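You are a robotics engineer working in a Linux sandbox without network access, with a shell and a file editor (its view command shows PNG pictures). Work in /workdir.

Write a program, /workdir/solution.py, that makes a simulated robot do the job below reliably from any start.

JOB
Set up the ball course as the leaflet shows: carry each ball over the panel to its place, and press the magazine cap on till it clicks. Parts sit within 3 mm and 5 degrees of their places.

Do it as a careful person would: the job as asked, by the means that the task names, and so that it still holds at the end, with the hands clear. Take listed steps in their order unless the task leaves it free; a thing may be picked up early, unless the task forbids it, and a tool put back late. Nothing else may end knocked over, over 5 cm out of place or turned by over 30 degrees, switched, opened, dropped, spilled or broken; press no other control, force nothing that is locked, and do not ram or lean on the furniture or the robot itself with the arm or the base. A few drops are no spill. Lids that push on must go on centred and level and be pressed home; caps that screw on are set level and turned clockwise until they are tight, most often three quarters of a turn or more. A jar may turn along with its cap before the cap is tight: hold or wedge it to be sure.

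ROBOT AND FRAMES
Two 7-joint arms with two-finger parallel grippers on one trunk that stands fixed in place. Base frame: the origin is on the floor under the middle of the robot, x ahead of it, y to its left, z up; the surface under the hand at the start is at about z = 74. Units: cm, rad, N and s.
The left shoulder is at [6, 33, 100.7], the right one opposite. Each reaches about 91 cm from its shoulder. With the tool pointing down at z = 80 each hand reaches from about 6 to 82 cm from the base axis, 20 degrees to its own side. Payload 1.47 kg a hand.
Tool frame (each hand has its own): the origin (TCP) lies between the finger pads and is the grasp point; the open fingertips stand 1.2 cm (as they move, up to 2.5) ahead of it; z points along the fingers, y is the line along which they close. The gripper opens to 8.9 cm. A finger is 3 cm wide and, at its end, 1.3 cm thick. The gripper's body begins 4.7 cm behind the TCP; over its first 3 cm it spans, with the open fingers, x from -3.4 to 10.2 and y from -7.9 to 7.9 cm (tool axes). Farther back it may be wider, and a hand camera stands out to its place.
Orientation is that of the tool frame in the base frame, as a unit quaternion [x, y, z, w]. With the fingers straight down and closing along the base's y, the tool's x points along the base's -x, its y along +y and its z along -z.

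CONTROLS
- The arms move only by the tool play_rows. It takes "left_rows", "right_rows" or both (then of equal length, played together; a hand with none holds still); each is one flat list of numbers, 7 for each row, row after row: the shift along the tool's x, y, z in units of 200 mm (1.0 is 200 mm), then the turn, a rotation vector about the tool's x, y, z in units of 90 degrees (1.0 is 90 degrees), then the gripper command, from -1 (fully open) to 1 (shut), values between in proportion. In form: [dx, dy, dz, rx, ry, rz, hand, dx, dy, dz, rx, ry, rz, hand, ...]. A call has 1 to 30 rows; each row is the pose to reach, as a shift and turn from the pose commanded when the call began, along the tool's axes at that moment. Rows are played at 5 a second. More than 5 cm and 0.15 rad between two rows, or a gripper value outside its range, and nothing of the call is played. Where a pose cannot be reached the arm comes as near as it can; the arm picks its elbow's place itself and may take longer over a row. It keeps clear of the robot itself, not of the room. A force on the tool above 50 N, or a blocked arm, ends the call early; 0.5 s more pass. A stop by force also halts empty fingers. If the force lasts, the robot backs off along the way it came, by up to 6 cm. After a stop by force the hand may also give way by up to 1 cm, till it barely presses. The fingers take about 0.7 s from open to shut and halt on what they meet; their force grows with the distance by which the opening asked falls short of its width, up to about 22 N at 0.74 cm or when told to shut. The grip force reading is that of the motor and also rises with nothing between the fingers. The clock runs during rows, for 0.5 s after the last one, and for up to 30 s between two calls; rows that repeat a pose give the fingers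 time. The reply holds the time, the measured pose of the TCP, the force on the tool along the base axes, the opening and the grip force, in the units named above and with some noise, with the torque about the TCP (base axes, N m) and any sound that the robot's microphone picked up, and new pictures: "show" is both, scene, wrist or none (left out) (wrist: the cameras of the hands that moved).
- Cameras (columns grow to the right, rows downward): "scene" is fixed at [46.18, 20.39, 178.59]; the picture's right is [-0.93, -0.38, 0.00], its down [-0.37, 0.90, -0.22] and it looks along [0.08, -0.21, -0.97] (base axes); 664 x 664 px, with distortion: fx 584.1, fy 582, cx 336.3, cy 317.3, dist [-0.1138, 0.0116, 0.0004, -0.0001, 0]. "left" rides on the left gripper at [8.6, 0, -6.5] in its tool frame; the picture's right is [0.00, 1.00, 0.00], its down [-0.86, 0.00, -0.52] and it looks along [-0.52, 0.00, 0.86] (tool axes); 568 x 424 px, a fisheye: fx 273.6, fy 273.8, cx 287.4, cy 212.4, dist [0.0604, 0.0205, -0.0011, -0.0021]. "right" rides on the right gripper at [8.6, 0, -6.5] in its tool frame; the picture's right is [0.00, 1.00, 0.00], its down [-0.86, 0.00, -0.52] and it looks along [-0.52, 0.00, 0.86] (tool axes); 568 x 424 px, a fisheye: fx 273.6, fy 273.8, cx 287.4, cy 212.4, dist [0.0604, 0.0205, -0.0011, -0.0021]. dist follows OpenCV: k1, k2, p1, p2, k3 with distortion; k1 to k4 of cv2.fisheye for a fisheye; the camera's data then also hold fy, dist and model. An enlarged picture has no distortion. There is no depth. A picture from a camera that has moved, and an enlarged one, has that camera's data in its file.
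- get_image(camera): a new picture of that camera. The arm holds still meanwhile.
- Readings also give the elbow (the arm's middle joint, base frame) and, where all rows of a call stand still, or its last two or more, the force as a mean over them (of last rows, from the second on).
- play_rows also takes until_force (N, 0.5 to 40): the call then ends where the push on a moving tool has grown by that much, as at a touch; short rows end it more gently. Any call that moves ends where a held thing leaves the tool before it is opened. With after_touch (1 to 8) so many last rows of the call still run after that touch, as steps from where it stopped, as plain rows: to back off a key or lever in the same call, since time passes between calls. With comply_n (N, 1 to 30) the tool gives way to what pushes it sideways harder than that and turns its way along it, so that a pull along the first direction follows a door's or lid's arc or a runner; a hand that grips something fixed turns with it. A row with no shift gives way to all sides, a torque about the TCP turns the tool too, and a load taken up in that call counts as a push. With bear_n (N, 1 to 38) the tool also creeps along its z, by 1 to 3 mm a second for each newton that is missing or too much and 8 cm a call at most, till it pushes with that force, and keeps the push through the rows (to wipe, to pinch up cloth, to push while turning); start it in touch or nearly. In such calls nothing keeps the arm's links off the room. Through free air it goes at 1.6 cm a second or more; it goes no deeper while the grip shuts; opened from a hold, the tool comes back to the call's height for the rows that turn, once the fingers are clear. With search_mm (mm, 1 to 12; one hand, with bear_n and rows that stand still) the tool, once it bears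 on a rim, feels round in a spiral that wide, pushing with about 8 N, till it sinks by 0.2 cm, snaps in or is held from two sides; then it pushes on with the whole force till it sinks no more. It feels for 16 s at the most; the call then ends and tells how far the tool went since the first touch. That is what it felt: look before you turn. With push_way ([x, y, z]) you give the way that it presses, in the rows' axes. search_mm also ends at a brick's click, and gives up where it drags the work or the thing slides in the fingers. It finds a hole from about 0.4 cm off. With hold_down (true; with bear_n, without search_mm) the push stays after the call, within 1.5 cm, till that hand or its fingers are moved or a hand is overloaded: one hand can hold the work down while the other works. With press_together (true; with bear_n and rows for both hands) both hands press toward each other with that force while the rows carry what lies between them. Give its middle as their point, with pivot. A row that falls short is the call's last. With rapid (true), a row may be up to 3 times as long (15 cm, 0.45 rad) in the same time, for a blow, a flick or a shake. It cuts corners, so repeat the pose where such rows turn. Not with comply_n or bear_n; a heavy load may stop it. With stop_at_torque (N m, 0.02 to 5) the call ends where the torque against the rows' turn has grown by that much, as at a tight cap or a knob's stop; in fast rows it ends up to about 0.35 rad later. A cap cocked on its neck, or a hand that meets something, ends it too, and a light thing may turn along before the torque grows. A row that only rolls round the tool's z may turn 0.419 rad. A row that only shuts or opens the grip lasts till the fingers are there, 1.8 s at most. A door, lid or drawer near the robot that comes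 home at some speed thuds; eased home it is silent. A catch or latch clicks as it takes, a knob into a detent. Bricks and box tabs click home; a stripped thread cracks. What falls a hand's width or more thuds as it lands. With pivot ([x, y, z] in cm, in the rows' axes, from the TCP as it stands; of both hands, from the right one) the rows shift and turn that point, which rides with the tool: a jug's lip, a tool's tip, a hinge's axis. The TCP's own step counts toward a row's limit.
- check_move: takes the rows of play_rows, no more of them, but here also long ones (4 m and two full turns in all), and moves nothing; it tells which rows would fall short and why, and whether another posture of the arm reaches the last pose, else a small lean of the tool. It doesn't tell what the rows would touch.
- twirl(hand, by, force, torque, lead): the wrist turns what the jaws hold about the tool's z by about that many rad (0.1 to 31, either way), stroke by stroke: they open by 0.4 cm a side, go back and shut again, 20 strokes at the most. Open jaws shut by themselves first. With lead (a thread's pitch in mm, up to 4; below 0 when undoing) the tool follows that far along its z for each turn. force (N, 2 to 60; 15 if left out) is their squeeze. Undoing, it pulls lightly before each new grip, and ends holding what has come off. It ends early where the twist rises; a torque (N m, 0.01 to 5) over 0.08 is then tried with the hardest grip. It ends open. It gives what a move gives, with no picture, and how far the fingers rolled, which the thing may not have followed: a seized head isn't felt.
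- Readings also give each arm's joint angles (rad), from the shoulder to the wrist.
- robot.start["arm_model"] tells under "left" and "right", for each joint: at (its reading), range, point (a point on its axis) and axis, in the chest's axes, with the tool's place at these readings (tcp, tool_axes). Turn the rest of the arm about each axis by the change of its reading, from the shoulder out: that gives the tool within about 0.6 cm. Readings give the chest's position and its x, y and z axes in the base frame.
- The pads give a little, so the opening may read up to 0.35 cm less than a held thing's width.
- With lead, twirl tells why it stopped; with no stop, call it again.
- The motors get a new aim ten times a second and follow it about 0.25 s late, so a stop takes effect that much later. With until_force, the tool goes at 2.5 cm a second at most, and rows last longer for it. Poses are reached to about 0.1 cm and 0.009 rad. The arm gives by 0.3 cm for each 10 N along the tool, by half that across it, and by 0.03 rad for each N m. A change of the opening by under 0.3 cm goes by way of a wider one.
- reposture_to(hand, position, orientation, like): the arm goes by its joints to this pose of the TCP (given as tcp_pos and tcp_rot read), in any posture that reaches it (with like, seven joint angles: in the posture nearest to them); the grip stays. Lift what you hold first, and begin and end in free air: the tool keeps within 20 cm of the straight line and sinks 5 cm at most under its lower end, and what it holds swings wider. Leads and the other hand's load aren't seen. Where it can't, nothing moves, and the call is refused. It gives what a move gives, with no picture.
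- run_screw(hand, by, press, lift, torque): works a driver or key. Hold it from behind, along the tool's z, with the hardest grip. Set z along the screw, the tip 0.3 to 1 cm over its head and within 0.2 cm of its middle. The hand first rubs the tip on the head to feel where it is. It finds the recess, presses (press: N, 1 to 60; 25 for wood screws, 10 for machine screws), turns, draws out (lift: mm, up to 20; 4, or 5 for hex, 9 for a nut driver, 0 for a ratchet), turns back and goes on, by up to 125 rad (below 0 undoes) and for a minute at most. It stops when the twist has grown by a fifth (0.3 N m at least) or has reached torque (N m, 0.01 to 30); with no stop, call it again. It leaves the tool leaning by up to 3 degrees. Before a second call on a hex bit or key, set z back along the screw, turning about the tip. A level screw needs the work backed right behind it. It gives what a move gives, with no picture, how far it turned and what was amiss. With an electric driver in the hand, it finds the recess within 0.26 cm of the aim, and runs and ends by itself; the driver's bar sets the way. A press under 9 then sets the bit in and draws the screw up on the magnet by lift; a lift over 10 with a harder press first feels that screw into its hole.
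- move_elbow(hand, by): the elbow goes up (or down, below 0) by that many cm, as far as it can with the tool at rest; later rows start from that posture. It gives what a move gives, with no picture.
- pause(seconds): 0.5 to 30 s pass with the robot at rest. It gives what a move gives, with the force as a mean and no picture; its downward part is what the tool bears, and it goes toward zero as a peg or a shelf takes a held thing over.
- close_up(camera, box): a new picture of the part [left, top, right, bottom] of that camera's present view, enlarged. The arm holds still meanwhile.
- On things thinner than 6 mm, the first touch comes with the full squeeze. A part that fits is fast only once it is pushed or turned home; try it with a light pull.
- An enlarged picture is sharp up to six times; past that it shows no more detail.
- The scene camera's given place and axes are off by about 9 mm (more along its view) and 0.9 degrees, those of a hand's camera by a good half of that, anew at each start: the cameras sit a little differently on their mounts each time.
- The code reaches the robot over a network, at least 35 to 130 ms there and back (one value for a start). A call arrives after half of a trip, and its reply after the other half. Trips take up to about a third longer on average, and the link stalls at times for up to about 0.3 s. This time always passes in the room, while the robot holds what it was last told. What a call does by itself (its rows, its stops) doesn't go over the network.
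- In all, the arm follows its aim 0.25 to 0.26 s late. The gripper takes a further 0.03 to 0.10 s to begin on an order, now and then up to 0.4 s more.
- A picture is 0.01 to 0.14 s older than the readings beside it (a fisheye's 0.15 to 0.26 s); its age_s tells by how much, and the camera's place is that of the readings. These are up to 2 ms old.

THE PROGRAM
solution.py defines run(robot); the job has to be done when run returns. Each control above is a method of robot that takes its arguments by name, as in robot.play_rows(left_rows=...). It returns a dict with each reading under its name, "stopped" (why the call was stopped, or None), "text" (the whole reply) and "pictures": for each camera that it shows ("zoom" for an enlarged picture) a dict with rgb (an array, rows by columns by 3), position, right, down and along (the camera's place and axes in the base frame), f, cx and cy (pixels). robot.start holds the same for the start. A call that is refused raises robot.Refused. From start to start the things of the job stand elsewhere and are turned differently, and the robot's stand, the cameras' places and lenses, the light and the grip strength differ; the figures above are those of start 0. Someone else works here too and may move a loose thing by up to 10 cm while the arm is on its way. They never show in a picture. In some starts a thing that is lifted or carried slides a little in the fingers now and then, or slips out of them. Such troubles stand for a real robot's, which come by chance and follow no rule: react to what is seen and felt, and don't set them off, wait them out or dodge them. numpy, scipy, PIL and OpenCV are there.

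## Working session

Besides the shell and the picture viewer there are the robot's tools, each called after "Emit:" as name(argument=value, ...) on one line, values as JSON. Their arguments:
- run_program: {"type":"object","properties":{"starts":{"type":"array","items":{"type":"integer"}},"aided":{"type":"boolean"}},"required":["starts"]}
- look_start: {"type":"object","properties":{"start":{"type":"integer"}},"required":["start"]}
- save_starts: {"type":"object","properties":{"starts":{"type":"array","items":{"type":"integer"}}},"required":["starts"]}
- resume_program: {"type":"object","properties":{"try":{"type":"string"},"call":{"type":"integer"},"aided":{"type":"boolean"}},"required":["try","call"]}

Start 0 reads:
clock: 0.0
left_tcp_pos: [42.66, 17.95, 103.36]
left_tcp_rot: [0.0, 1.0, 0.0, 0.0]
left_ft_force: [0.6, -0.8, -0.9]
left_torque: [-0.01, -0.03, 0.0]
left_opening: 8.87
left_gripper_force: 0.1
left_joint angles: [0.684, -0.288, -0.258, 2.136, -0.075, 1.286, -2.684]
left_elbow: [4.1, 36.32, 130.12]
right_tcp_pos: [42.84, -26.77, 107.49]
right_tcp_rot: [0.0, 1.0, 0.0, 0.0]
right_ft_force: [0.2, -1.2, 1.1]
right_torque: [-0.02, 0.0, 0.02]
right_opening: 8.9
right_gripper_force: 0.0
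right_joint angles: [1.524, -0.778, -0.915, 2.044, -0.592, 1.628, -2.403]
right_elbow: [9.18, -51.3, 123.91]
chest position: [-0.01, 0.02, 100.7]
chest axes: [[1.0, 0.0004, 0.0], [-0.0004, 1.0, 0.0], [0.0, 0.0, 1.0]]
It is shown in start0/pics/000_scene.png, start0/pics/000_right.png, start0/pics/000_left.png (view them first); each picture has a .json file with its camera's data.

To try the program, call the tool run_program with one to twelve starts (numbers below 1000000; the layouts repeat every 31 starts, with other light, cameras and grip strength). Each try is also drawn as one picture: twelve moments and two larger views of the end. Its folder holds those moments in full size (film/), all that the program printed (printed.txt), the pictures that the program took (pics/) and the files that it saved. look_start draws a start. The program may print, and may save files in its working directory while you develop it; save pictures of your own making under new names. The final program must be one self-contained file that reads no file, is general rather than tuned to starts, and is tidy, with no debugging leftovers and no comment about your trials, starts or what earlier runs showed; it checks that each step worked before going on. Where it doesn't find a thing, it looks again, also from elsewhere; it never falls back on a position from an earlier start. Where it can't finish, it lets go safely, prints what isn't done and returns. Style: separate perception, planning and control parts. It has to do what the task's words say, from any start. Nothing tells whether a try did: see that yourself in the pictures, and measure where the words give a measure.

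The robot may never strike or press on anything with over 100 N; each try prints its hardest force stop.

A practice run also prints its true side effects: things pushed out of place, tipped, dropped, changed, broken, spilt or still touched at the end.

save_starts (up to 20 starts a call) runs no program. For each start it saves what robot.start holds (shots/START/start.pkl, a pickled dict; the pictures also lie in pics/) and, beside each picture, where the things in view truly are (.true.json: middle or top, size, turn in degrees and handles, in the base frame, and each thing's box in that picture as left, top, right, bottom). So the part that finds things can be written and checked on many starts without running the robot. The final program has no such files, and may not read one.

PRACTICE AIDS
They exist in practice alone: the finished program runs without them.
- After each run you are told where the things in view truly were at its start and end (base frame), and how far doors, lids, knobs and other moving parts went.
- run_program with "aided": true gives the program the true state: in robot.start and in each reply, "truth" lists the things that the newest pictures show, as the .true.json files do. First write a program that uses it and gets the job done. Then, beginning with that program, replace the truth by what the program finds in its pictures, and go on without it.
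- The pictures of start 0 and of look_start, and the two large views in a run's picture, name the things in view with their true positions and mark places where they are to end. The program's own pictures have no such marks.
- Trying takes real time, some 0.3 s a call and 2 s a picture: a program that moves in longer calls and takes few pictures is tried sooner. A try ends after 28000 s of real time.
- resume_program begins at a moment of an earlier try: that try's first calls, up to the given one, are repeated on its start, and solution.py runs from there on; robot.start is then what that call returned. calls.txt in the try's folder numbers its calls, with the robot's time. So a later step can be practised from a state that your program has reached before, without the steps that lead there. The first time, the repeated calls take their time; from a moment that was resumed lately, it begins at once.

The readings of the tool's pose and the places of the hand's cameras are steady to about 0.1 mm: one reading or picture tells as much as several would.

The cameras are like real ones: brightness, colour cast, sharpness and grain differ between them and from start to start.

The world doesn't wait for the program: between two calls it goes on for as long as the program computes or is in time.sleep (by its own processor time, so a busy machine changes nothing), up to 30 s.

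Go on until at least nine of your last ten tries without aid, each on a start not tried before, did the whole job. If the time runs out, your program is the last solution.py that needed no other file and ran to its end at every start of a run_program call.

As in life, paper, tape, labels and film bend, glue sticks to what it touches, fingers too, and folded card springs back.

```bash
cd /workdir; ls -laR . | head -50; cat start0/pics/*.json; nproc; free -g
```

```text
.:
total 16
drwxr-xr-x  4 agent agent 4096 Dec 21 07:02 .
drwxr-xr-x 22 root  root  4096 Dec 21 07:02 ..
drwxr-xr-x  2 agent agent 4096 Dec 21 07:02 pics
drwxr-xr-x  3 agent agent 4096 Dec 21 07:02 start0

./pics:
total 8
drwxr-xr-x 2 agent agent 4096 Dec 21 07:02 .
drwxr-xr-x 4 agent agent 4096 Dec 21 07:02 ..

./start0:
total 12
drwxr-xr-x 3 agent agent 4096 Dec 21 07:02 .
drwxr-xr-x 4 agent agent 4096 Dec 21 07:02 ..
drwxr-xr-x 2 agent agent 4096 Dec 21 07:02 pics

./start0/pics:
total 1212
drwxr-xr-x 2 agent agent   4096 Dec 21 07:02 .
drwxr-xr-x 3 agent agent   4096 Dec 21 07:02 ..
-rw-r--r-- 1 agent agent    270 Jan  1  1970 000_left.json
-rw-r--r-- 1 agent agent 318327 Jan  1  1970 000_left.png
-rw-r--r-- 1 agent agent    266 Jan  1  1970 000_right.json
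-rw-r--r-- 1 agent agent 320273 Jan  1  1970 000_right.png
-rw-r--r-- 1 agent agent    275 Jan  1  1970 000_scene.json
-rw-r--r-- 1 agent agent 576154 Jan  1  1970 000_scene.png
{"position": [33.97, 18.06, 109.82], "right": [-0.0004, 1.0, 0.0003], "down": [0.8559, 0.0002, 0.5171], "along": [0.5171, 0.0006, -0.8559], "f": 273.6, "cx": 287.4, "cy": 212.4, "fy": 273.8, "dist": [0.0604, 0.0205, -0.0011, -0.0021], "model": "fisheye", "age_s": 0.241}{"position": [34.23, -26.62, 113.91], "right": [0.0, 1.0, 0.0004], "down": [0.856, -0.0003, 0.5169], "along": [0.5169, 0.0004, -0.856], "f": 273.6, "cx": 287.4, "cy": 212.4, "fy": 273.8, "dist": [0.0604, 0.0205, -0.0011, -0.0021], "model": "fisheye", "age_s": 0.237}{"position": [46.18, 20.39, 178.59], "right": [-0.926, -0.3776, 0.0], "down": [-0.3682, 0.9027, -0.2227], "along": [0.0841, -0.2062, -0.9749], "f": 584.1, "cx": 336.3, "cy": 317.3, "fy": 582.0, "dist": [-0.1138, 0.0116, 0.0004, -0.0001, 0], "model": "radial", "age_s": 0.097}2
               total        used        free      shared  buff/cache   available
Mem:               3           0           3           0           0           3
Swap:              0           0           0
```

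View /workdir/start0/pics/000_scene.png

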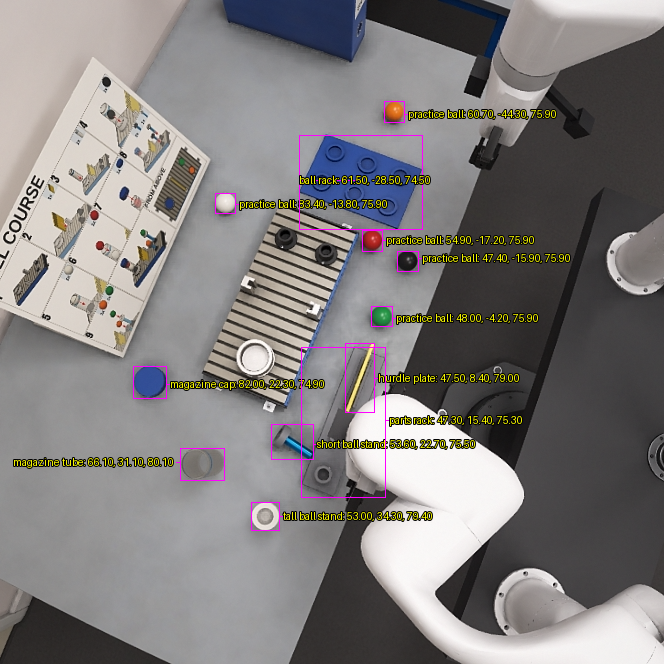

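View /workdir/start0/pics/000_right.png

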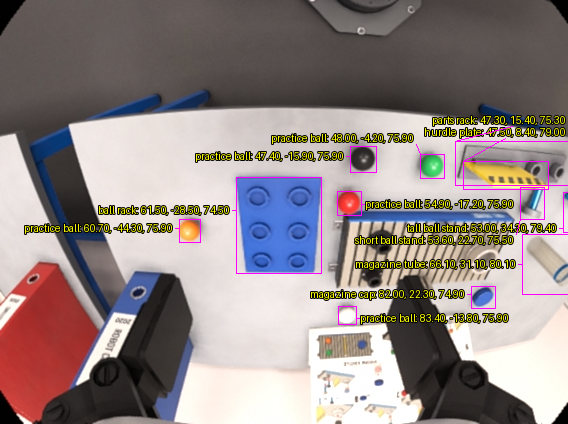

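View /workdir/start0/pics/000_left.png

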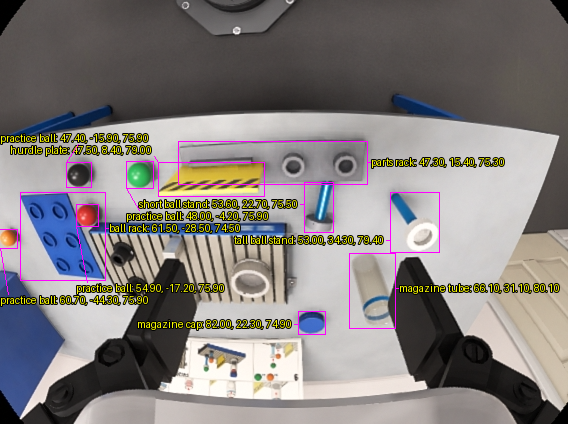

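Emit:
save_starts(starts=[0,1,2,3,4,5,6,7,8,9,10,11,12,13,14,15,16,17,18,19])

```text
shots/0: start.pkl, pics/000_scene.true.json, pics/000_right.true.json, pics/000_left.true.json
shots/1: start.pkl, pics/000_scene.true.json, pics/000_right.true.json, pics/000_left.true.json
shots/2: start.pkl, pics/000_scene.true.json, pics/000_right.true.json, pics/000_left.true.json
shots/3: start.pkl, pics/000_scene.true.json, pics/000_right.true.json, pics/000_left.true.json
shots/4: start.pkl, pics/000_scene.true.json, pics/000_right.true.json, pics/000_left.true.json
shots/5: start.pkl, pics/000_scene.true.json, pics/000_right.true.json, pics/000_left.true.json
shots/6: start.pkl, pics/000_scene.true.json, pics/000_right.true.json, pics/000_left.true.json
shots/7: start.pkl, pics/000_scene.true.json, pics/000_right.true.json, pics/000_left.true.json
shots/8: start.pkl, pics/000_scene.true.json, pics/000_right.true.json, pics/000_left.true.json
shots/9: start.pkl, pics/000_scene.true.json, pics/000_right.true.json, pics/000_left.true.json
shots/10: start.pkl, pics/000_scene.true.json, pics/000_right.true.json, pics/000_left.true.json
shots/11: start.pkl, pics/000_scene.true.json, pics/000_right.true.json, pics/000_left.true.json
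shots/12: start.pkl, pics/000_scene.true.json, pics/000_right.true.json, pics/000_left.true.json
shots/13: start.pkl, pics/000_scene.true.json, pics/000_right.true.json, pics/000_left.true.json
shots/14: start.pkl, pics/000_scene.true.json, pics/000_right.true.json, pics/000_left.true.json
shots/15: start.pkl, pics/000_scene.true.json, pics/000_right.true.json, pics/000_left.true.json
shots/16: start.pkl, pics/000_scene.true.json, pics/000_right.true.json, pics/000_left.true.json
shots/17: start.pkl, pics/000_scene.true.json, pics/000_right.true.json, pics/000_left.true.json
shots/18: start.pkl, pics/000_scene.true.json, pics/000_right.true.json, pics/000_left.true.json
shots/19: start.pkl, pics/000_scene.true.json, pics/000_right.true.json, pics/000_left.true.json
```

```bash
cd /workdir; ls shots shots/0 shots/0/pics; cat shots/0/pics/*scene*.true.json; python3 -c "
import pickle
d=pickle.load(open('shots/0/start.pkl','rb'))
for k,v in d.items():
    if k!='pictures': print(k,repr(v))
for k,v in d['pictures'].items():
    print(k,{a:(b if a!='rgb' else b.shape) for a,b in v.items()})
"; python3 -V; pip list 2>/dev/null
```

```text
shots:
0
1
10
11
12
13
14
15
16
17
18
19
2
3
4
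5
6
7
8
9

shots/0:
pics
start.pkl

shots/0/pics:
000_left.json
000_left.png
000_left.true.json
000_right.json
000_right.png
000_right.true.json
000_scene.json
000_scene.png
000_scene.true.json
{"time_s": 0.0, "things": [{"name": "magazine tube", "centre": [66.1, 31.1, 80.1], "size": [4.7, 4.7, 12.2], "yaw": -91.0, "tilt": 0, "foot_top_z": [74.0, 86.2], "box": [180, 448, 224, 480]}, {"name": "tall ball stand", "centre": [53.0, 34.3, 79.4], "size": [4.2, 4.2, 10.8], "yaw": -29.0, "tilt": 0, "foot_top_z": [74.0, 84.8], "box": [251, 502, 279, 530]}, {"name": "short ball stand", "centre": [53.6, 22.7, 75.5], "size": [4.2, 4.2, 6.8], "yaw": 85.0, "tilt": 77, "foot_top_z": [72.0, 79.0], "box": [271, 424, 313, 459]}, {"name": "hurdle plate", "centre": [47.5, 8.4, 79.0], "size": [12.0, 0.6, 8.5], "yaw": -89.0, "tilt": 0, "foot_top_z": [74.8, 83.3], "box": [345, 343, 374, 412]}, {"name": "practice ball", "centre": [47.4, -15.9, 75.9], "size": [3.8, 3.8, 3.8], "yaw": 104.0, "tilt": 0, "foot_top_z": [74.0, 77.8], "box": [397, 251, 418, 271]}, {"name": "practice ball", "centre": [83.4, -13.8, 75.9], "size": [3.8, 3.8, 3.8], "yaw": -177.0, "tilt": 0, "foot_top_z": [74.0, 77.8], "box": [215, 193, 235, 213]}, {"name": "practice ball", "centre": [54.9, -17.2, 75.9], "size": [3.8, 3.8, 3.8], "yaw": 60.0, "tilt": 0, "foot_top_z": [74.0, 77.8], "box": [362, 230, 382, 251]}, {"name": "practice ball", "centre": [48.0, -4.2, 75.9], "size": [3.8, 3.8, 3.8], "yaw": 62.0, "tilt": 0, "foot_top_z": [74.0, 77.8], "box": [371, 306, 392, 326]}, {"name": "practice ball", "centre": [60.7, -44.3, 75.9], "size": [3.8, 3.8, 3.8], "yaw": 19.0, "tilt": 0, "foot_top_z": [74.0, 77.8], "box": [384, 101, 404, 122]}, {"name": "magazine cap", "centre": [82.0, 22.3, 74.9], "size": [5.5, 5.5, 1.8], "yaw": 174.0, "tilt":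 0, "foot_top_z": [74.0, 75.8], "box": [133, 366, 166, 398]}, {"name": "parts rack", "centre": [47.3, 15.4, 75.3], "size": [26.0, 6.0, 2.6], "yaw": -89.0, "tilt": 0, "foot_top_z": [74.0, 76.6], "box": [301, 347, 385, 497]}, {"name": "ball rack", "centre": [61.5, -28.5, 74.5], "size": [13.6, 20.4, 1.1], "yaw": -90.0, "tilt": 0, "foot_top_z": [74.0, 75.1], "box": [299, 135, 422, 229]}]}stopped None
text 'clock: 0.0\nleft_tcp_pos: [42.66, 17.95, 103.36]\nleft_tcp_rot: [0.0, 1.0, 0.0, 0.0]\nleft_ft_force: [0.6, -0.8, -0.9]\nleft_torque: [-0.01, -0.03, 0.0]\nleft_opening: 8.87\nleft_gripper_force: 0.1\nleft_joint angles: [0.684, -0.288, -0.258, 2.136, -0.075, 1.286, -2.684]\nleft_elbow: [4.1, 36.32, 130.12]\nright_tcp_pos: [42.84, -26.77, 107.49]\nright_tcp_rot: [0.0, 1.0, 0.0, 0.0]\nright_ft_force: [0.2, -1.2, 1.1]\nright_torque: [-0.02, 0.0, 0.02]\nright_opening: 8.9\nright_gripper_force: 0.0\nright_joint angles: [1.524, -0.778, -0.915, 2.044, -0.592, 1.628, -2.403]\nright_elbow: [9.18, -51.3, 123.91]\nchest position: [-0.01, 0.02, 100.7]\nchest axes: [[1.0, 0.0004, 0.0], [-0.0004, 1.0, 0.0], [0.0, 0.0, 1.0]]'
clock 0.0
left_tcp_pos [42.66, 17.95, 103.36]
left_tcp_rot [0.0, 1.0, 0.0, 0.0]
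left_ft_force [0.6, -0.8, -0.9]
left_torque [-0.01, -0.03, 0.0]
left_opening 8.87
left_gripper_force 0.1
left_joint angles [0.684, -0.288, -0.258, 2.136, -0.075, 1.286, -2.684]
left_elbow [4.1, 36.32, 130.12]
right_tcp_pos [42.84, -26.77, 107.49]
right_tcp_rot [0.0, 1.0, 0.0, 0.0]
right_ft_force [0.2, -1.2, 1.1]
right_torque [-0.02, 0.0, 0.02]
right_opening 8.9
right_gripper_force 0.0
right_joint angles [1.524, -0.778, -0.915, 2.044, -0.592, 1.628, -2.403]
right_elbow [9.18, -51.3, 123.91]
chest position [-0.01, 0.02, 100.7]
chest axes [[1.0, 0.0004, 0.0], [-0.0004, 1.0, 0.0], [0.0, 0.0, 1.0]]
arm_model {'left': {'at': [0.68347, -0.28868, -0.25761, 2.13593, -0.07557, 1.28596, -2.68379], 'range': [[-3.05433, 3.05433], [-2.02458, 2.05949], [-3.05433, 3.05433], [-0.05236, 3.15905], [-3.05433, 3.05433], [-1.65806, 3.10669], [-3.05433, 3.05433]], 'point': [[6.0, 33.0, 0.0], [6.0, 33.0, 0.0], [-0.47, 38.27, 28.09], [4.15, 36.23, 29.53], [35.85, 21.28, 27.33], [35.85, 21.28, 27.33], [42.67, 17.92, 17.63]], 'axis': [[0.0, 0.0, -1.0], [0.6315, 0.7753, 0.0], [0.2207, -0.1798, -0.9586], [0.4213, 0.904, -0.0725], [-0.8611, 0.4238, 0.281], [0.4416, 0.8972, 0.0], [0.0, 0.0001, 1.0]], 'slides': [False, False, False, False, False, False, False], 'tcp': [42.67, 17.92, 2.65], 'tool_axes': [[-1.0, -0.0004, 0.0], [-0.0004, 1.0, -0.0001], [0.0, -0.0001, -1.0]]}, 'right': {'at': [1.52385, -0.77911, -0.91525, 2.0443, -0.59167, 1.62787, -2.40262], 'range': [[-3.05433, 3.05433], [-2.02458, 2.05949], [-3.05433, 3.05433], [-0.05236, 3.15905], [-3.05433, 3.05433], [-1.65806, 3.10669], [-3.05433, 3.05433]], 'point': [[6.0, -33.0, 0.0], [6.0, -33.0, 0.0], [5.03, -53.57, 20.85], [9.3, -51.49, 23.1], [37.21, -31.9, 31.47], [37.21, -31.9, 31.47], [42.83, -26.78, 21.76]], 'axis': [[0.0, 0.0, 1.0], [-0.9989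, 0.047, 0.0], [-0.033, -0.7019, 0.7115], [-0.5825, 0.592, 0.557], [0.7379, 0.6725, 0.0569], [-0.6736, 0.7391, 0.0002], [-0.0002, 0.0, -1.0]], 'slides': [False, False, False, False, False, False, False], 'tcp': [42.82, -26.78, 6.78], 'tool_axes': [[-1.0, -0.0001, 0.0002], [-0.0001, 1.0, 0.0], [-0.0002, 0.0, -1.0]]}}
scene {'position': array([ 46.18,  20.39, 178.59]), 'right': array([-0.926 , -0.3776,  0.    ]), 'down': array([-0.3682,  0.9027, -0.2227]), 'along': array([ 0.0841, -0.2062, -0.9749]), 'f': 584.1, 'cx': 336.3, 'cy': 317.3, 'fy': 582.0, 'dist': array([-1.138e-01,  1.160e-02,  4.000e-04, -1.000e-04,  0.000e+00]), 'model': 'radial', 'age_s': 0.097, 'rgb': (664, 664, 3)}
right {'position': array([ 34.23, -26.62, 113.91]), 'right': array([0.e+00, 1.e+00, 4.e-04]), 'down': array([ 8.560e-01, -3.000e-04,  5.169e-01]), 'along': array([ 5.169e-01,  4.000e-04, -8.560e-01]), 'f': 273.6, 'cx': 287.4, 'cy': 212.4, 'fy': 273.8, 'dist': array([ 0.0604,  0.0205, -0.0011, -0.0021]), 'model': 'fisheye', 'age_s': 0.237, 'rgb': (424, 568, 3)}
left {'position': array([ 33.97,  18.06, 109.82]), 'right': array([-4.e-04,  1.e+00,  3.e-04]), 'down': array([8.559e-01, 2.000e-04, 5.171e-01]), 'along': array([ 5.171e-01,  6.000e-04, -8.559e-01]), 'f': 273.6, 'cx': 287.4, 'cy': 212.4, 'fy': 273.8, 'dist': array([ 0.0604,  0.0205, -0.0011, -0.0021]), 'model': 'fisheye', 'age_s': 0.241, 'rgb': (424, 568, 3)}
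Python 3.13.15
```

Emit:
save_starts(starts=[20,21,22,23,24,25,26,27,28,29,30])

```text
shots/20: start.pkl, pics/000_scene.true.json, pics/000_right.true.json, pics/000_left.true.json
shots/21: start.pkl, pics/000_scene.true.json, pics/000_right.true.json, pics/000_left.true.json
shots/22: start.pkl, pics/000_scene.true.json, pics/000_right.true.json, pics/000_left.true.json
shots/23: start.pkl, pics/000_scene.true.json, pics/000_right.true.json, pics/000_left.true.json
shots/24: start.pkl, pics/000_scene.true.json, pics/000_right.true.json, pics/000_left.true.json
shots/25: start.pkl, pics/000_scene.true.json, pics/000_right.true.json, pics/000_left.true.json
shots/26: start.pkl, pics/000_scene.true.json, pics/000_right.true.json, pics/000_left.true.json
shots/27: start.pkl, pics/000_scene.true.json, pics/000_right.true.json, pics/000_left.true.json
shots/28: start.pkl, pics/000_scene.true.json, pics/000_right.true.json, pics/000_left.true.json
shots/29: start.pkl, pics/000_scene.true.json, pics/000_right.true.json, pics/000_left.true.json
shots/30: start.pkl, pics/000_scene.true.json, pics/000_right.true.json, pics/000_left.true.json
```

```bash
cd /workdir; python3 -c "
import numpy, scipy, PIL, cv2; print(numpy.__version__, scipy.__version__, PIL.__version__, cv2.__version__)
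try:
    import matplotlib; print('mpl')
except Exception as e: print(e)
"; which gcc g++ cc
mkdir -p v; python3 -c "
from PIL import Image
import pickle
for k in range(0,4):
    W=Image.new('RGB',(664*3,664*2))
    for i in range(6):
        s=k*6+i
        if s<20:
            d=pickle.load(open(f'shots/{s}/start.pkl','rb'))
            W.paste(Image.fromarray(d['pictures']['scene']['rgb']),((i%3)*664,(i//3)*664))
    W.save(f'v/m{k}.png')
"
```

```text
2.3.5 1.16.1 12.3.0 4.12.0
No module named 'matplotlib'which: no gcc in (/usr/local/sbin:/usr/local/bin:/usr/sbin:/usr/bin:/sbin:/bin)
which: no g++ in (/usr/local/sbin:/usr/local/bin:/usr/sbin:/usr/bin:/sbin:/bin)
which: no cc in (/usr/local/sbin:/usr/local/bin:/usr/sbin:/usr/bin:/sbin:/bin)
```

View /workdir/v/m0.png

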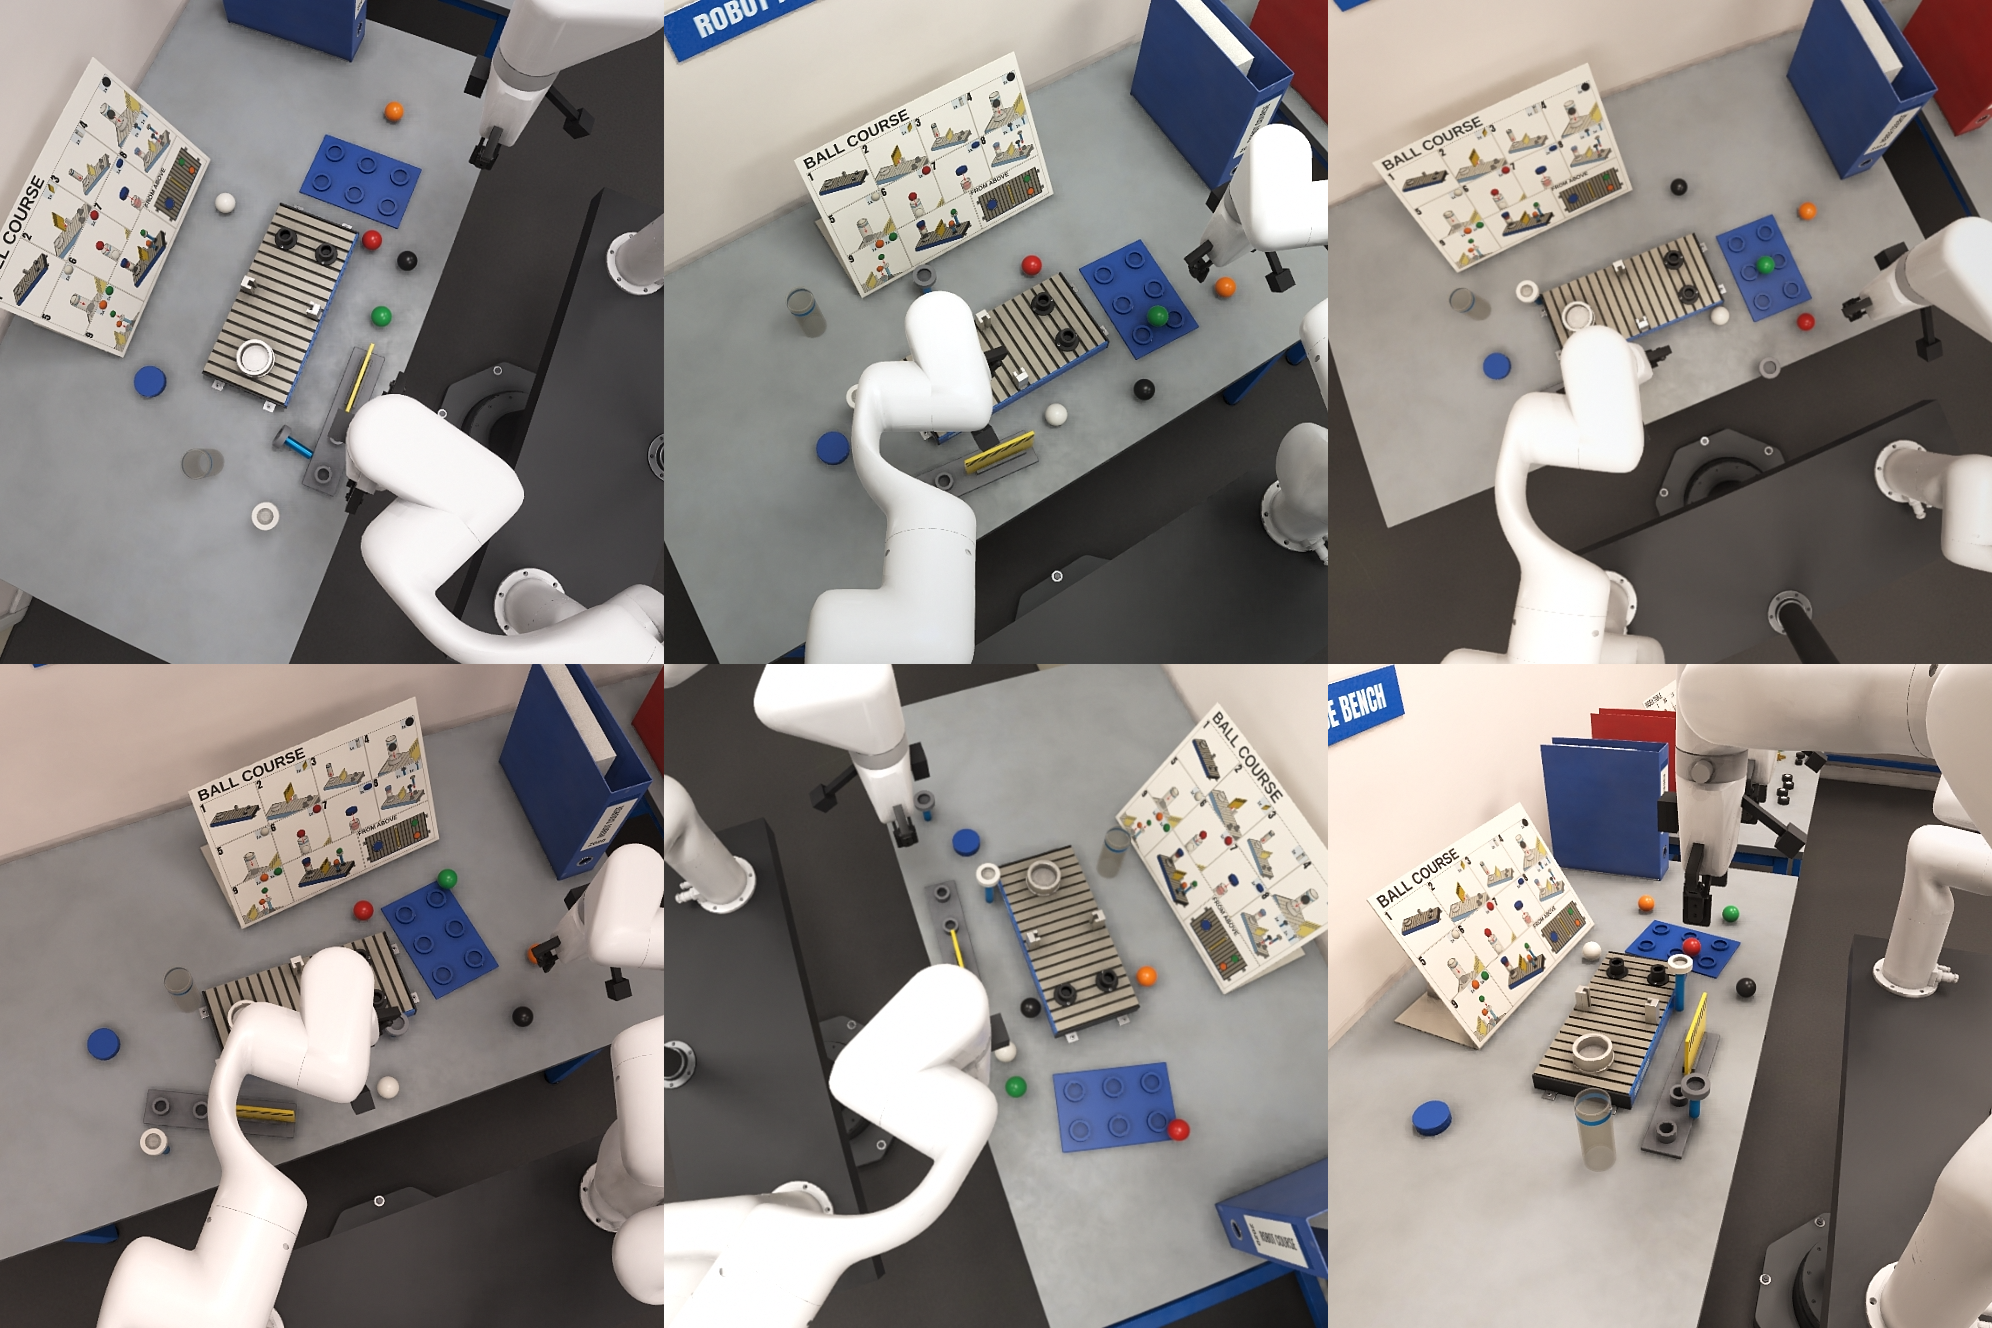

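```bash
cd /workdir; cat > solution.py <<'E'
from PIL import Image
def run(robot):
    i=0
    for box in ([120,40,400,320],[120,140,260,280],[250,40,390,180],[200,90,340,230],[280,120,400,240],[170,190,310,310]):
        r=robot.close_up(camera='scene',box=box)
        print({k:(v if k!='rgb' else v.shape) for k,v in r['pictures']['zoom'].items()})
        print(r['text'])
        Image.fromarray(r['pictures']['zoom']['rgb']).save(f'z{i}.png'); i+=1
E
python3 - <<'E'
import json,glob
for s in range(31):
    T={}
    out=[]
    for c in ('scene','left','right'):
        for t in json.load(open(f'/workdir/shots/{s}/pics/000_{c}.true.json'))['things']:
            T[(t['name'],tuple(t['centre']))]=t
    print(s,'; '.join(f"{k[0].split()[0][:5] if 'ball' not in k[0].split()[0] else 'brack'}{'-'+k[0].split()[1][:3] if 'mag' in k[0] else ''} {k[1][0]:.0f},{k[1][1]:.0f},{k[1][2]:.1f}"+(f" y{t['yaw']:.0f}" if ('rack' in k[0] or 'plate' in k[0]) else '')+(f" T{t['tilt']}" if t['tilt'] else '') for k,t in sorted(T.items())))
E
```

```text
0 brack 62,-28,74.5 y-90; hurdl 48,8,79.0 y-89; magaz-cap 82,22,74.9; magaz-tub 66,31,80.1; parts 47,15,75.3 y-89; pract 47,-16,75.9; pract 48,-4,75.9; pract 55,-17,75.9; pract 61,-44,75.9; pract 83,-14,75.9; short 54,23,75.5 T77; tall 53,34,79.4
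1 brack 53,-33,74.5 y-93; hurdl 40,5,79.0 y-97; magaz-cap 56,28,74.9; magaz-tub 78,21,80.1; parts 41,12,75.3 y-97; pract 37,-23,75.9; pract 41,-7,75.9; pract 46,-47,75.9; pract 47,-33,76.4; pract 68,-19,75.9; short 74,-0,77.4; tall 58,20,79.4
2 brack 56,-24,74.5 y-90; hurdl 47,13,79.0 y-90; magaz-cap 58,36,74.9; magaz-tub 71,36,80.1; parts 47,20,75.3 y-90; pract 42,-26,75.9; pract 50,-10,75.9; pract 56,-24,76.4 T96; pract 64,-37,75.9; pract 80,-14,75.9; short 36,-14,77.4; tall 68,23,79.4
3 brack 60,-22,74.5 y-81; hurdl 39,20,79.0 y-115; magaz-cap 60,42,74.9; magaz-tub 64,25,80.1; parts 42,26,75.3 y-115; pract 36,-3,75.9; pract 40,-30,75.9; pract 50,-38,75.9; pract 69,-10,75.9; pract 70,-27,76.4; ring 78,-52,89.9; short 46,-7,77.4; tall 39,37,79.4
4 brack 63,-32,74.5 y-103; hurdl 46,-1,79.0 y-94; magaz-cap 54,26,74.9; magaz-tub 80,12,80.1; parts 46,6,75.3 y-94; pract 48,-24,75.9; pract 48,-17,75.9; pract 55,-11,75.9; pract 72,-39,76.4; pract 77,-12,75.9; short 49,34,77.4; tall 55,12,79.4
5 brack 51,-31,74.5 y-101; hurdl 41,-1,79.0 y-90; magaz-cap 75,23,74.9; magaz-tub 49,22,80.1; parts 41,6,75.3 y-90; pract 36,-19,75.9; pract 43,-44,75.9; pract 48,-29,76.4; pract 62,-44,75.9; pract 67,-23,75.9; short 38,11,78.2; tall 46,-12,79.4
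6 brack 46,-28,74.5 y-90; hurdl 38,2,79.0 y-95; magaz-cap 61,23,74.9; magaz-tub 43,28,80.1; parts 39,9,75.3 y-95; pract 32,-23,75.9; pract 34,-12,75.9; pract 40,-9,75.9; pract 41,-45,75.9; pract 64,-11,75.9; short 51,25,77.4; tall 34,29,79.4
7 brack 52,-34,74.5 y-90; hurdl 41,3,79.0 y-94; leafl 86,-6,87.3; magaz-cap 65,15,74.9; magaz-tub 66,-4,80.1; parts 42,10,75.3 y-94; pract 37,-23,75.9; pract 42,-47,75.9; pract 45,-18,75.9; pract 50,-43,75.9; pract 67,-28,75.9; short 38,-10,77.4; tall 44,34,79.4
8 brack 52,-33,74.5 y-92; hurdl 39,3,79.0 y-90; magaz-cap 69,6,74.9; magaz-tub 61,23,80.1; parts 39,10,75.3 y-90; pract 42,-18,75.9; pract 43,-9,75.9; pract 52,-50,75.9; pract 62,-30,76.4; pract 70,-16,75.9; short 46,6,77.4; tall 34,4,79.4
9 brack 52,-28,74.5 y-90; hurdl 37,8,79.0 y-90; magaz-cap 47,33,74.9; magaz-tub 56,25,80.1; parts 37,15,75.3 y-90; pract 32,-3,75.9; pract 42,-11,75.9; pract 63,-38,75.9; pract 69,-6,75.9; pract 71,-27,75.9; short 66,37,77.4; tall 47,18,79.4
10 brack 56,-24,74.5 y-90; hurdl 41,8,79.0 y-98; magaz-cap 53,37,74.9; magaz-tub 72,35,80.1; parts 42,15,75.3 y-98; pract 38,-3,75.9; pract 41,-19,75.9; pract 62,-14,75.9 T50; pract 62,-35,75.9; pract 69,-26,75.9; short 48,-8,77.4; tall 49,8,79.4
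11 brack 62,-18,74.5 y-90; hurdl 50,22,79.0 y-89; magaz-cap 70,44,74.9; magaz-tub 71,35,80.1; parts 49,29,75.3 y-89; pract 45,3,75.9; pract 45,-25,75.9; pract 45,-16,75.9; pract 65,-35,75.9; pract 75,-19,75.9; short 58,30,77.4; tall 56,2,79.4
12 brack 55,-32,74.5 y-91; hurdl 44,10,79.0 y-88; magaz-cap 82,21,74.9; magaz-tub 61,40,80.1; parts 44,17,75.3 y-88; pract 40,-27,75.9; pract 41,-4,75.9; pract 49,-19,75.9; pract 50,-3,75.9; pract 65,-30,76.4; short 55,33,77.4; tall 69,12,79.4
13 brack 62,-38,74.5 y-90; hurdl 50,-1,79.0 y-84; magaz-cap 76,20,74.9; magaz-tub 76,8,80.1; parts 49,6,75.3 y-84; pract 46,-36,75.9; pract 46,-28,75.9; pract 46,-12,75.9; pract 64,-50,75.9; pract 78,-32,75.9; short 58,16,77.4; tall 56,-23,79.4
14 brack 56,-24,74.5 y-90; hurdl 41,9,79.0 y-93; magaz-cap 62,36,74.9; magaz-tub 72,16,80.1; parts 41,16,75.3 y-93; pract 41,-20,75.9; pract 45,-3,75.9; pract 47,-10,75.9; pract 62,-38,75.9; pract 71,4,75.9; short 54,29,77.4; tall 51,-2,79.4
15 brack 62,-24,74.5 y-90; hurdl 52,5,79.0 y-81; magaz-cap 61,32,74.9; magaz-tub 80,5,80.1; parts 51,12,75.3 y-81; pract 46,-26,75.9; pract 47,-17,75.9; pract 48,-6,75.9; pract 56,-12,75.9 T3; pract 78,-11,75.9; short 44,21,75.5 T77; tall 50,43,79.4
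16 brack 55,-31,74.5 y-94; hurdl 38,5,79.0 y-101; magaz-cap 50,22,74.9; magaz-tub 42,34,80.1; parts 39,12,75.3 y-101; pract 37,-6,75.9; pract 44,-16,75.9; pract 46,-31,76.4; pract 69,-12,75.9; pract 71,-4,75.9; short 70,10,77.4; tall 53,31,79.4
17 brack 42,-14,74.5 y-90; hurdl 26,18,79.0 y-100; leafl 75,10,87.3; magaz-cap 49,46,74.9; magaz-tub 60,39,80.1; parts 28,25,75.3 y-100; pract 29,-28,75.9; pract 33,2,75.9; pract 39,-25,75.9; pract 42,-5,75.9 T162; pract 56,4,75.9; short 56,24,77.4; tall 38,34,79.4
18 brack 56,-38,74.5 y-90; hurdl 45,-11,79.0 y-91; magaz-cap 63,18,74.9; magaz-tub 73,-9,80.1; parts 46,-4,75.3 y-91; pract 40,-24,75.9; pract 40,-41,75.9; pract 48,-23,75.9; pract 58,-52,75.9; pract 74,-22,75.9; short 38,10,77.4; tall 70,1,79.4
19 brack 52,-24,74.5 y-90; hurdl 42,14,79.0 y-104; magaz-cap 49,43,74.9; magaz-tub 64,31,80.1; parts 44,21,75.3 y-104; pract 34,-19,75.9; pract 42,-11,75.9; pract 46,-37,75.9; pract 59,-38,75.9; pract 66,2,75.9; short 34,9,77.4; tall 65,18,79.4
20 brack 52,-28,74.5 y-90; hurdl 41,8,79.0 y-89; magaz-cap 69,9,74.9; magaz-tub 66,28,80.1; parts 41,15,75.3 y-89; pract 36,-33,75.9; pract 38,-8,75.9; pract 45,-16,75.9; pract 66,-16,75.9; pract 66,-23,75.9; short 49,33,77.4; tall 33,22,79.4
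21 brack 56,-24,74.5 y-90; hurdl 43,10,79.0 y-85; magaz-cap 58,30,74.9; magaz-tub 84,35,80.1; parts 42,17,75.3 y-85; pract 42,-16,75.9; pract 50,-5,75.9; pract 55,-36,75.9; pract 70,-13,75.9; pract 74,-28,75.9; short 74,28,77.4; tall 70,20,79.4
22 brack 46,-24,74.5 y-90; hurdl 36,10,79.0 y-100; leafl 80,14,87.3; magaz-cap 62,4,74.9; magaz-tub 62,22,80.1; parts 37,17,75.3 y-100; pract 32,-13,75.9; pract 32,-6,75.9; pract 40,-0,75.9; pract 54,-40,75.9; pract 60,-6,75.9; short 64,13,77.4; tall 47,39,79.4
23 brack 62,-18,74.5 y-90; hurdl 47,17,79.0 y-90; magaz-cap 63,40,74.9; magaz-tub 54,47,80.1; parts 47,24,75.3 y-90; pract 46,-16,75.9; pract 49,5,75.9; pract 51,-33,75.9; pract 55,7,75.9; pract 70,-29,75.9; short 44,41,77.4; tall 74,28,79.4
24 brack 52,-28,74.5 y-90; hurdl 36,5,79.0 y-90; magaz-cap 44,17,74.9; magaz-tub 65,24,80.1; parts 36,12,75.3 y-90; pract 34,-22,75.9; pract 36,-10,75.9; pract 40,-39,75.9; pract 49,-44,75.9; pract 68,-7,75.9; short 65,1,77.4 T2; tall 46,6,79.4
25 brack 62,-28,74.5 y-90; hurdl 53,10,79.0 y-84; magaz-cap 79,-3,74.9; magaz-tub 61,36,80.1; parts 52,17,75.3 y-84; pract 47,-33,75.9; pract 48,-26,75.9; pract 48,-16,75.9; pract 71,-40,75.9; pract 80,-28,75.9; short 49,-8,77.4; tall 75,16,79.4
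26 brack 46,-34,74.5 y-90; hurdl 33,1,79.0 y-86; leafl 80,-13,87.3; magaz-cap 32,28,74.9; magaz-tub 60,23,80.1; parts 33,8,75.3 y-86; pract 33,-22,75.9; pract 39,-12,75.9; pract 40,-18,75.9; pract 50,-44,75.9; pract 63,-34,75.9; short 49,28,77.4; tall 40,10,79.4
27 brack 52,-24,74.5 y-90; hurdl 43,8,79.0 y-90; magaz-cap 50,42,74.9; magaz-tub 56,28,80.1; parts 43,14,75.3 y-90; pract 37,-11,75.9; pract 44,-9,75.9; pract 59,-35,75.9; pract 68,-9,75.9; pract 72,-18,75.9; short 67,20,75.5 T77; tall 66,28,79.4
28 brack 46,-34,74.5 y-90; hurdl 36,4,79.0 y-89; magaz-cap 62,-5,74.9; magaz-tub 61,21,80.1; parts 36,11,75.3 y-89; pract 30,-30,75.9; pract 34,-13,75.9 T103; pract 39,-16,75.9 T39; pract 40,-9,75.9; pract 68,-27,75.9; short 49,32,77.4; tall 30,-12,79.4
29 brack 46,-28,74.5 y-90; hurdl 33,7,79.0 y-84; magaz-cap 50,34,74.9; magaz-tub 67,18,80.1; parts 32,14,75.3 y-84; pract 35,-12,75.9; pract 40,-5,75.9; pract 47,-40,75.9; pract 59,-25,75.9; pract 66,-23,75.9; short 32,32,77.4; tall 41,2,79.4
30 brack 61,-28,74.5 y-83; hurdl 46,17,79.0 y-88; magaz-cap 56,28,74.9; magaz-tub 73,32,80.1; parts 46,24,75.3 y-88; pract 45,-29,75.9; pract 55,0,75.9; pract 56,-10,75.9; pract 57,-23,76.4; pract 77,-15,75.9; short 67,39,77.4; tall 77,11,79.4
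```

Emit:
run_program(starts=[1])

```text
start 1: the program ran to its end; ended at 3 s after 6 calls; force stops 0; side effects: none; picture: runs/003_start1/film.png
truly, at the start (base frame, cm): magazine tube middle [78.4, 20.9, 80.1], turned 93.0 degrees; tall ball stand middle [58.5, 20.0, 79.4], turned 0.0 degrees; short ball stand middle [73.9, -0.2, 77.4], turned -23.0 degrees; hurdle plate middle [40.0, 4.8, 79.0], turned -97.0 degrees; practice ball middle [37.3, -22.8, 75.9], turned 115.0 degrees; practice ball middle [41.4, -7.3, 75.9], turned 67.0 degrees; practice ball middle [67.7, -18.9, 75.9], turned -108.0 degrees; practice ball middle [47.2, -32.7, 76.4], turned -32.0 degrees; practice ball middle [45.6, -47.0, 75.9], turned 47.0 degrees; magazine cap middle [56.1, 28.0, 74.9], turned 147.0 degrees; parts rack middle [40.9, 11.7, 75.3], turned -97.0 degrees; ball rack middle [52.7, -32.6, 74.5], turned -93.0 degrees
truly, at the end (base frame, cm): magazine tube middle [78.4, 20.9, 80.1], turned 93.0 degrees; tall ball stand middle [58.5, 20.0, 79.4], turned 0.0 degrees; short ball stand middle [73.9, -0.2, 77.4], turned -23.0 degrees; hurdle plate middle [40.0, 4.8, 79.0], turned -97.0 degrees; practice ball middle [37.3, -22.8, 75.9], turned 115.0 degrees; practice ball middle [41.4, -7.3, 75.9], turned 67.0 degrees; practice ball middle [67.7, -18.9, 75.9], turned -108.0 degrees; practice ball middle [47.2, -32.7, 76.4], turned -32.0 degrees; practice ball middle [45.6, -47.0, 75.9], turned 47.0 degrees; magazine cap middle [56.1, 28.0, 74.9], turned 147.0 degrees; parts rack middle [40.9, 11.7, 75.3], turned -97.0 degrees; ball rack middle [52.7, -32.6, 74.5], turned -93.0 degrees
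{'position': array([ 13.13,  20.6 , 210.13]), 'right': array([-0.5136, -0.858 ,  0.    ]), 'down': array([-0.7881,  0.4718, -0.3954]), 'along': array([ 0.3393, -0.2031, -0.9185]), 'f': 1893.0, 'cx': 512.7, 'cy': 657.7, 'age_s': 0.035, 'rgb': (664, 664, 3)}
2.31 times; it has an f, cx and cy of its own
{'position': array([ 13.13,  20.6 , 210.13]), 'right': array([-0.5136, -0.858 ,  0.    ]), 'down': array([-0.7881,  0.4718, -0.3954]), 'along': array([ 0.3393, -0.2031, -0.9185]), 'f': 3804.7, 'cx': 1018.9, 'cy': 838.1, 'age_s': 0.044, 'rgb': (664, 664, 3)}
4.65 times; it has an f, cx and cy of its own
{'position': array([ 13.13,  20.6 , 210.13]), 'right': array([-0.5136, -0.858 ,  0.    ]), 'down': array([-0.7881,  0.4718, -0.3954]), 'along': array([ 0.3393, -0.2031, -0.9185]), 'f': 3770.1, 'cx': 408.2, 'cy': 1300.5, 'age_s': 0.037, 'rgb': (664, 664, 3)}
4.60 times; it has an f, cx and cy of its own
{'position': array([ 13.13,  20.6 , 210.13]), 'right': array([-0.5136, -0.858 ,  0.    ]), 'down': array([-0.7881,  0.4718, -0.3954]), 'along': array([ 0.3393, -0.2031, -0.9185]), 'f': 3797.7, 'cx': 643.2, 'cy': 1070.9, 'age_s': 0.03, 'rgb': (664, 664, 3)}
4.64 times; it has an f, cx and cy of its own
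{'position': array([ 13.13,  20.6 , 210.13]), 'right': array([-0.5136, -0.858 ,  0.    ]), 'down': array([-0.7881,  0.4718, -0.3954]), 'along': array([ 0.3393, -0.2031, -0.9185]), 'f': 4462.4, 'cx': 311.6, 'cy': 1086.9, 'age_s': 0.042, 'rgb': (664, 664, 3)}
5.45 times; it has an f, cx and cy of its own
{'position': array([ 13.13,  20.6 , 210.13]), 'right': array([-0.5136, -0.858 ,  0.    ]), 'down': array([-0.7881,  0.4718, -0.3954]), 'along': array([ 0.3393, -0.2031, -0.9185]), 'f': 3849.4, 'cx': 787.6, 'cy': 651.8, 'age_s': 0.025, 'rgb': (664, 664, 3)}
4.70 times; it has an f, cx and cy of its own
```

```bash
cd /workdir; ls -R runs | head -50
```

```text
runs:
003_start1

runs/003_start1:
calls.txt
film
film.png
pics
printed.txt
solution.py
z0.png
z1.png
z2.png
z3.png
z4.png
z5.png

runs/003_start1/film:
00_0s.png
01_0s.png
02_0s.png
03_0s.png
04_0s.png
05_0s.png
06_3s.png
07_3s.png
08_3s.png
09_3s.png
10_3s.png
11_3s.png

runs/003_start1/pics:
000_left.json
000_left.png
000_right.json
000_right.png
000_scene.json
000_scene.png
001_zoom.json
001_zoom.png
002_zoom.json
002_zoom.png
003_zoom.json
003_zoom.png
004_zoom.json
004_zoom.png
005_zoom.json
005_zoom.png
006_zoom.json
006_zoom.png
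```

View /workdir/runs/003_start1/z0.png

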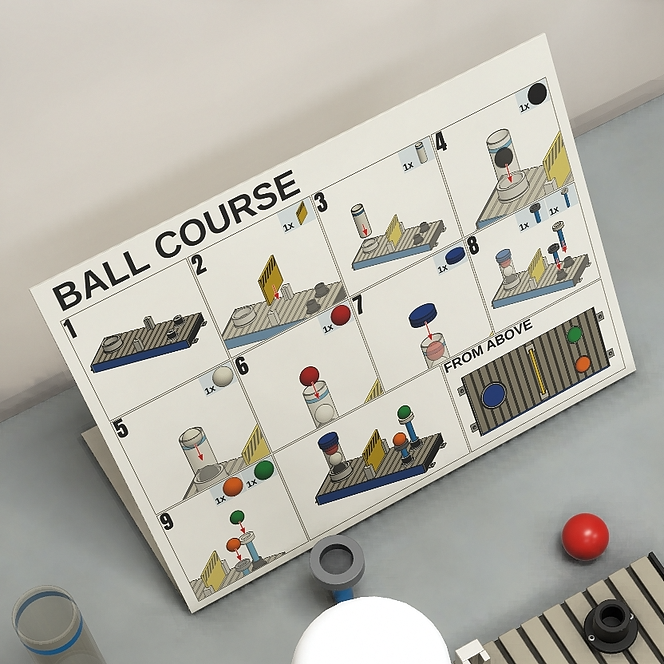

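```bash
cd /workdir; python3 -c "
from PIL import Image
W=Image.new('RGB',(664*2,664*2))
for i,k in enumerate([1,2,5,4]):
    W.paste(Image.open(f'runs/003_start1/z{k}.png'),((i%2)*664,(i//2)*664))
W.save('v/leaf.png')
"; cat runs/003_start1/calls.txt
```

```text
1 0.1 s close_up
2 0.6 s close_up
3 1.1 s close_up
4 1.5 s close_up
5 2.0 s close_up
6 2.5 s close_up
```

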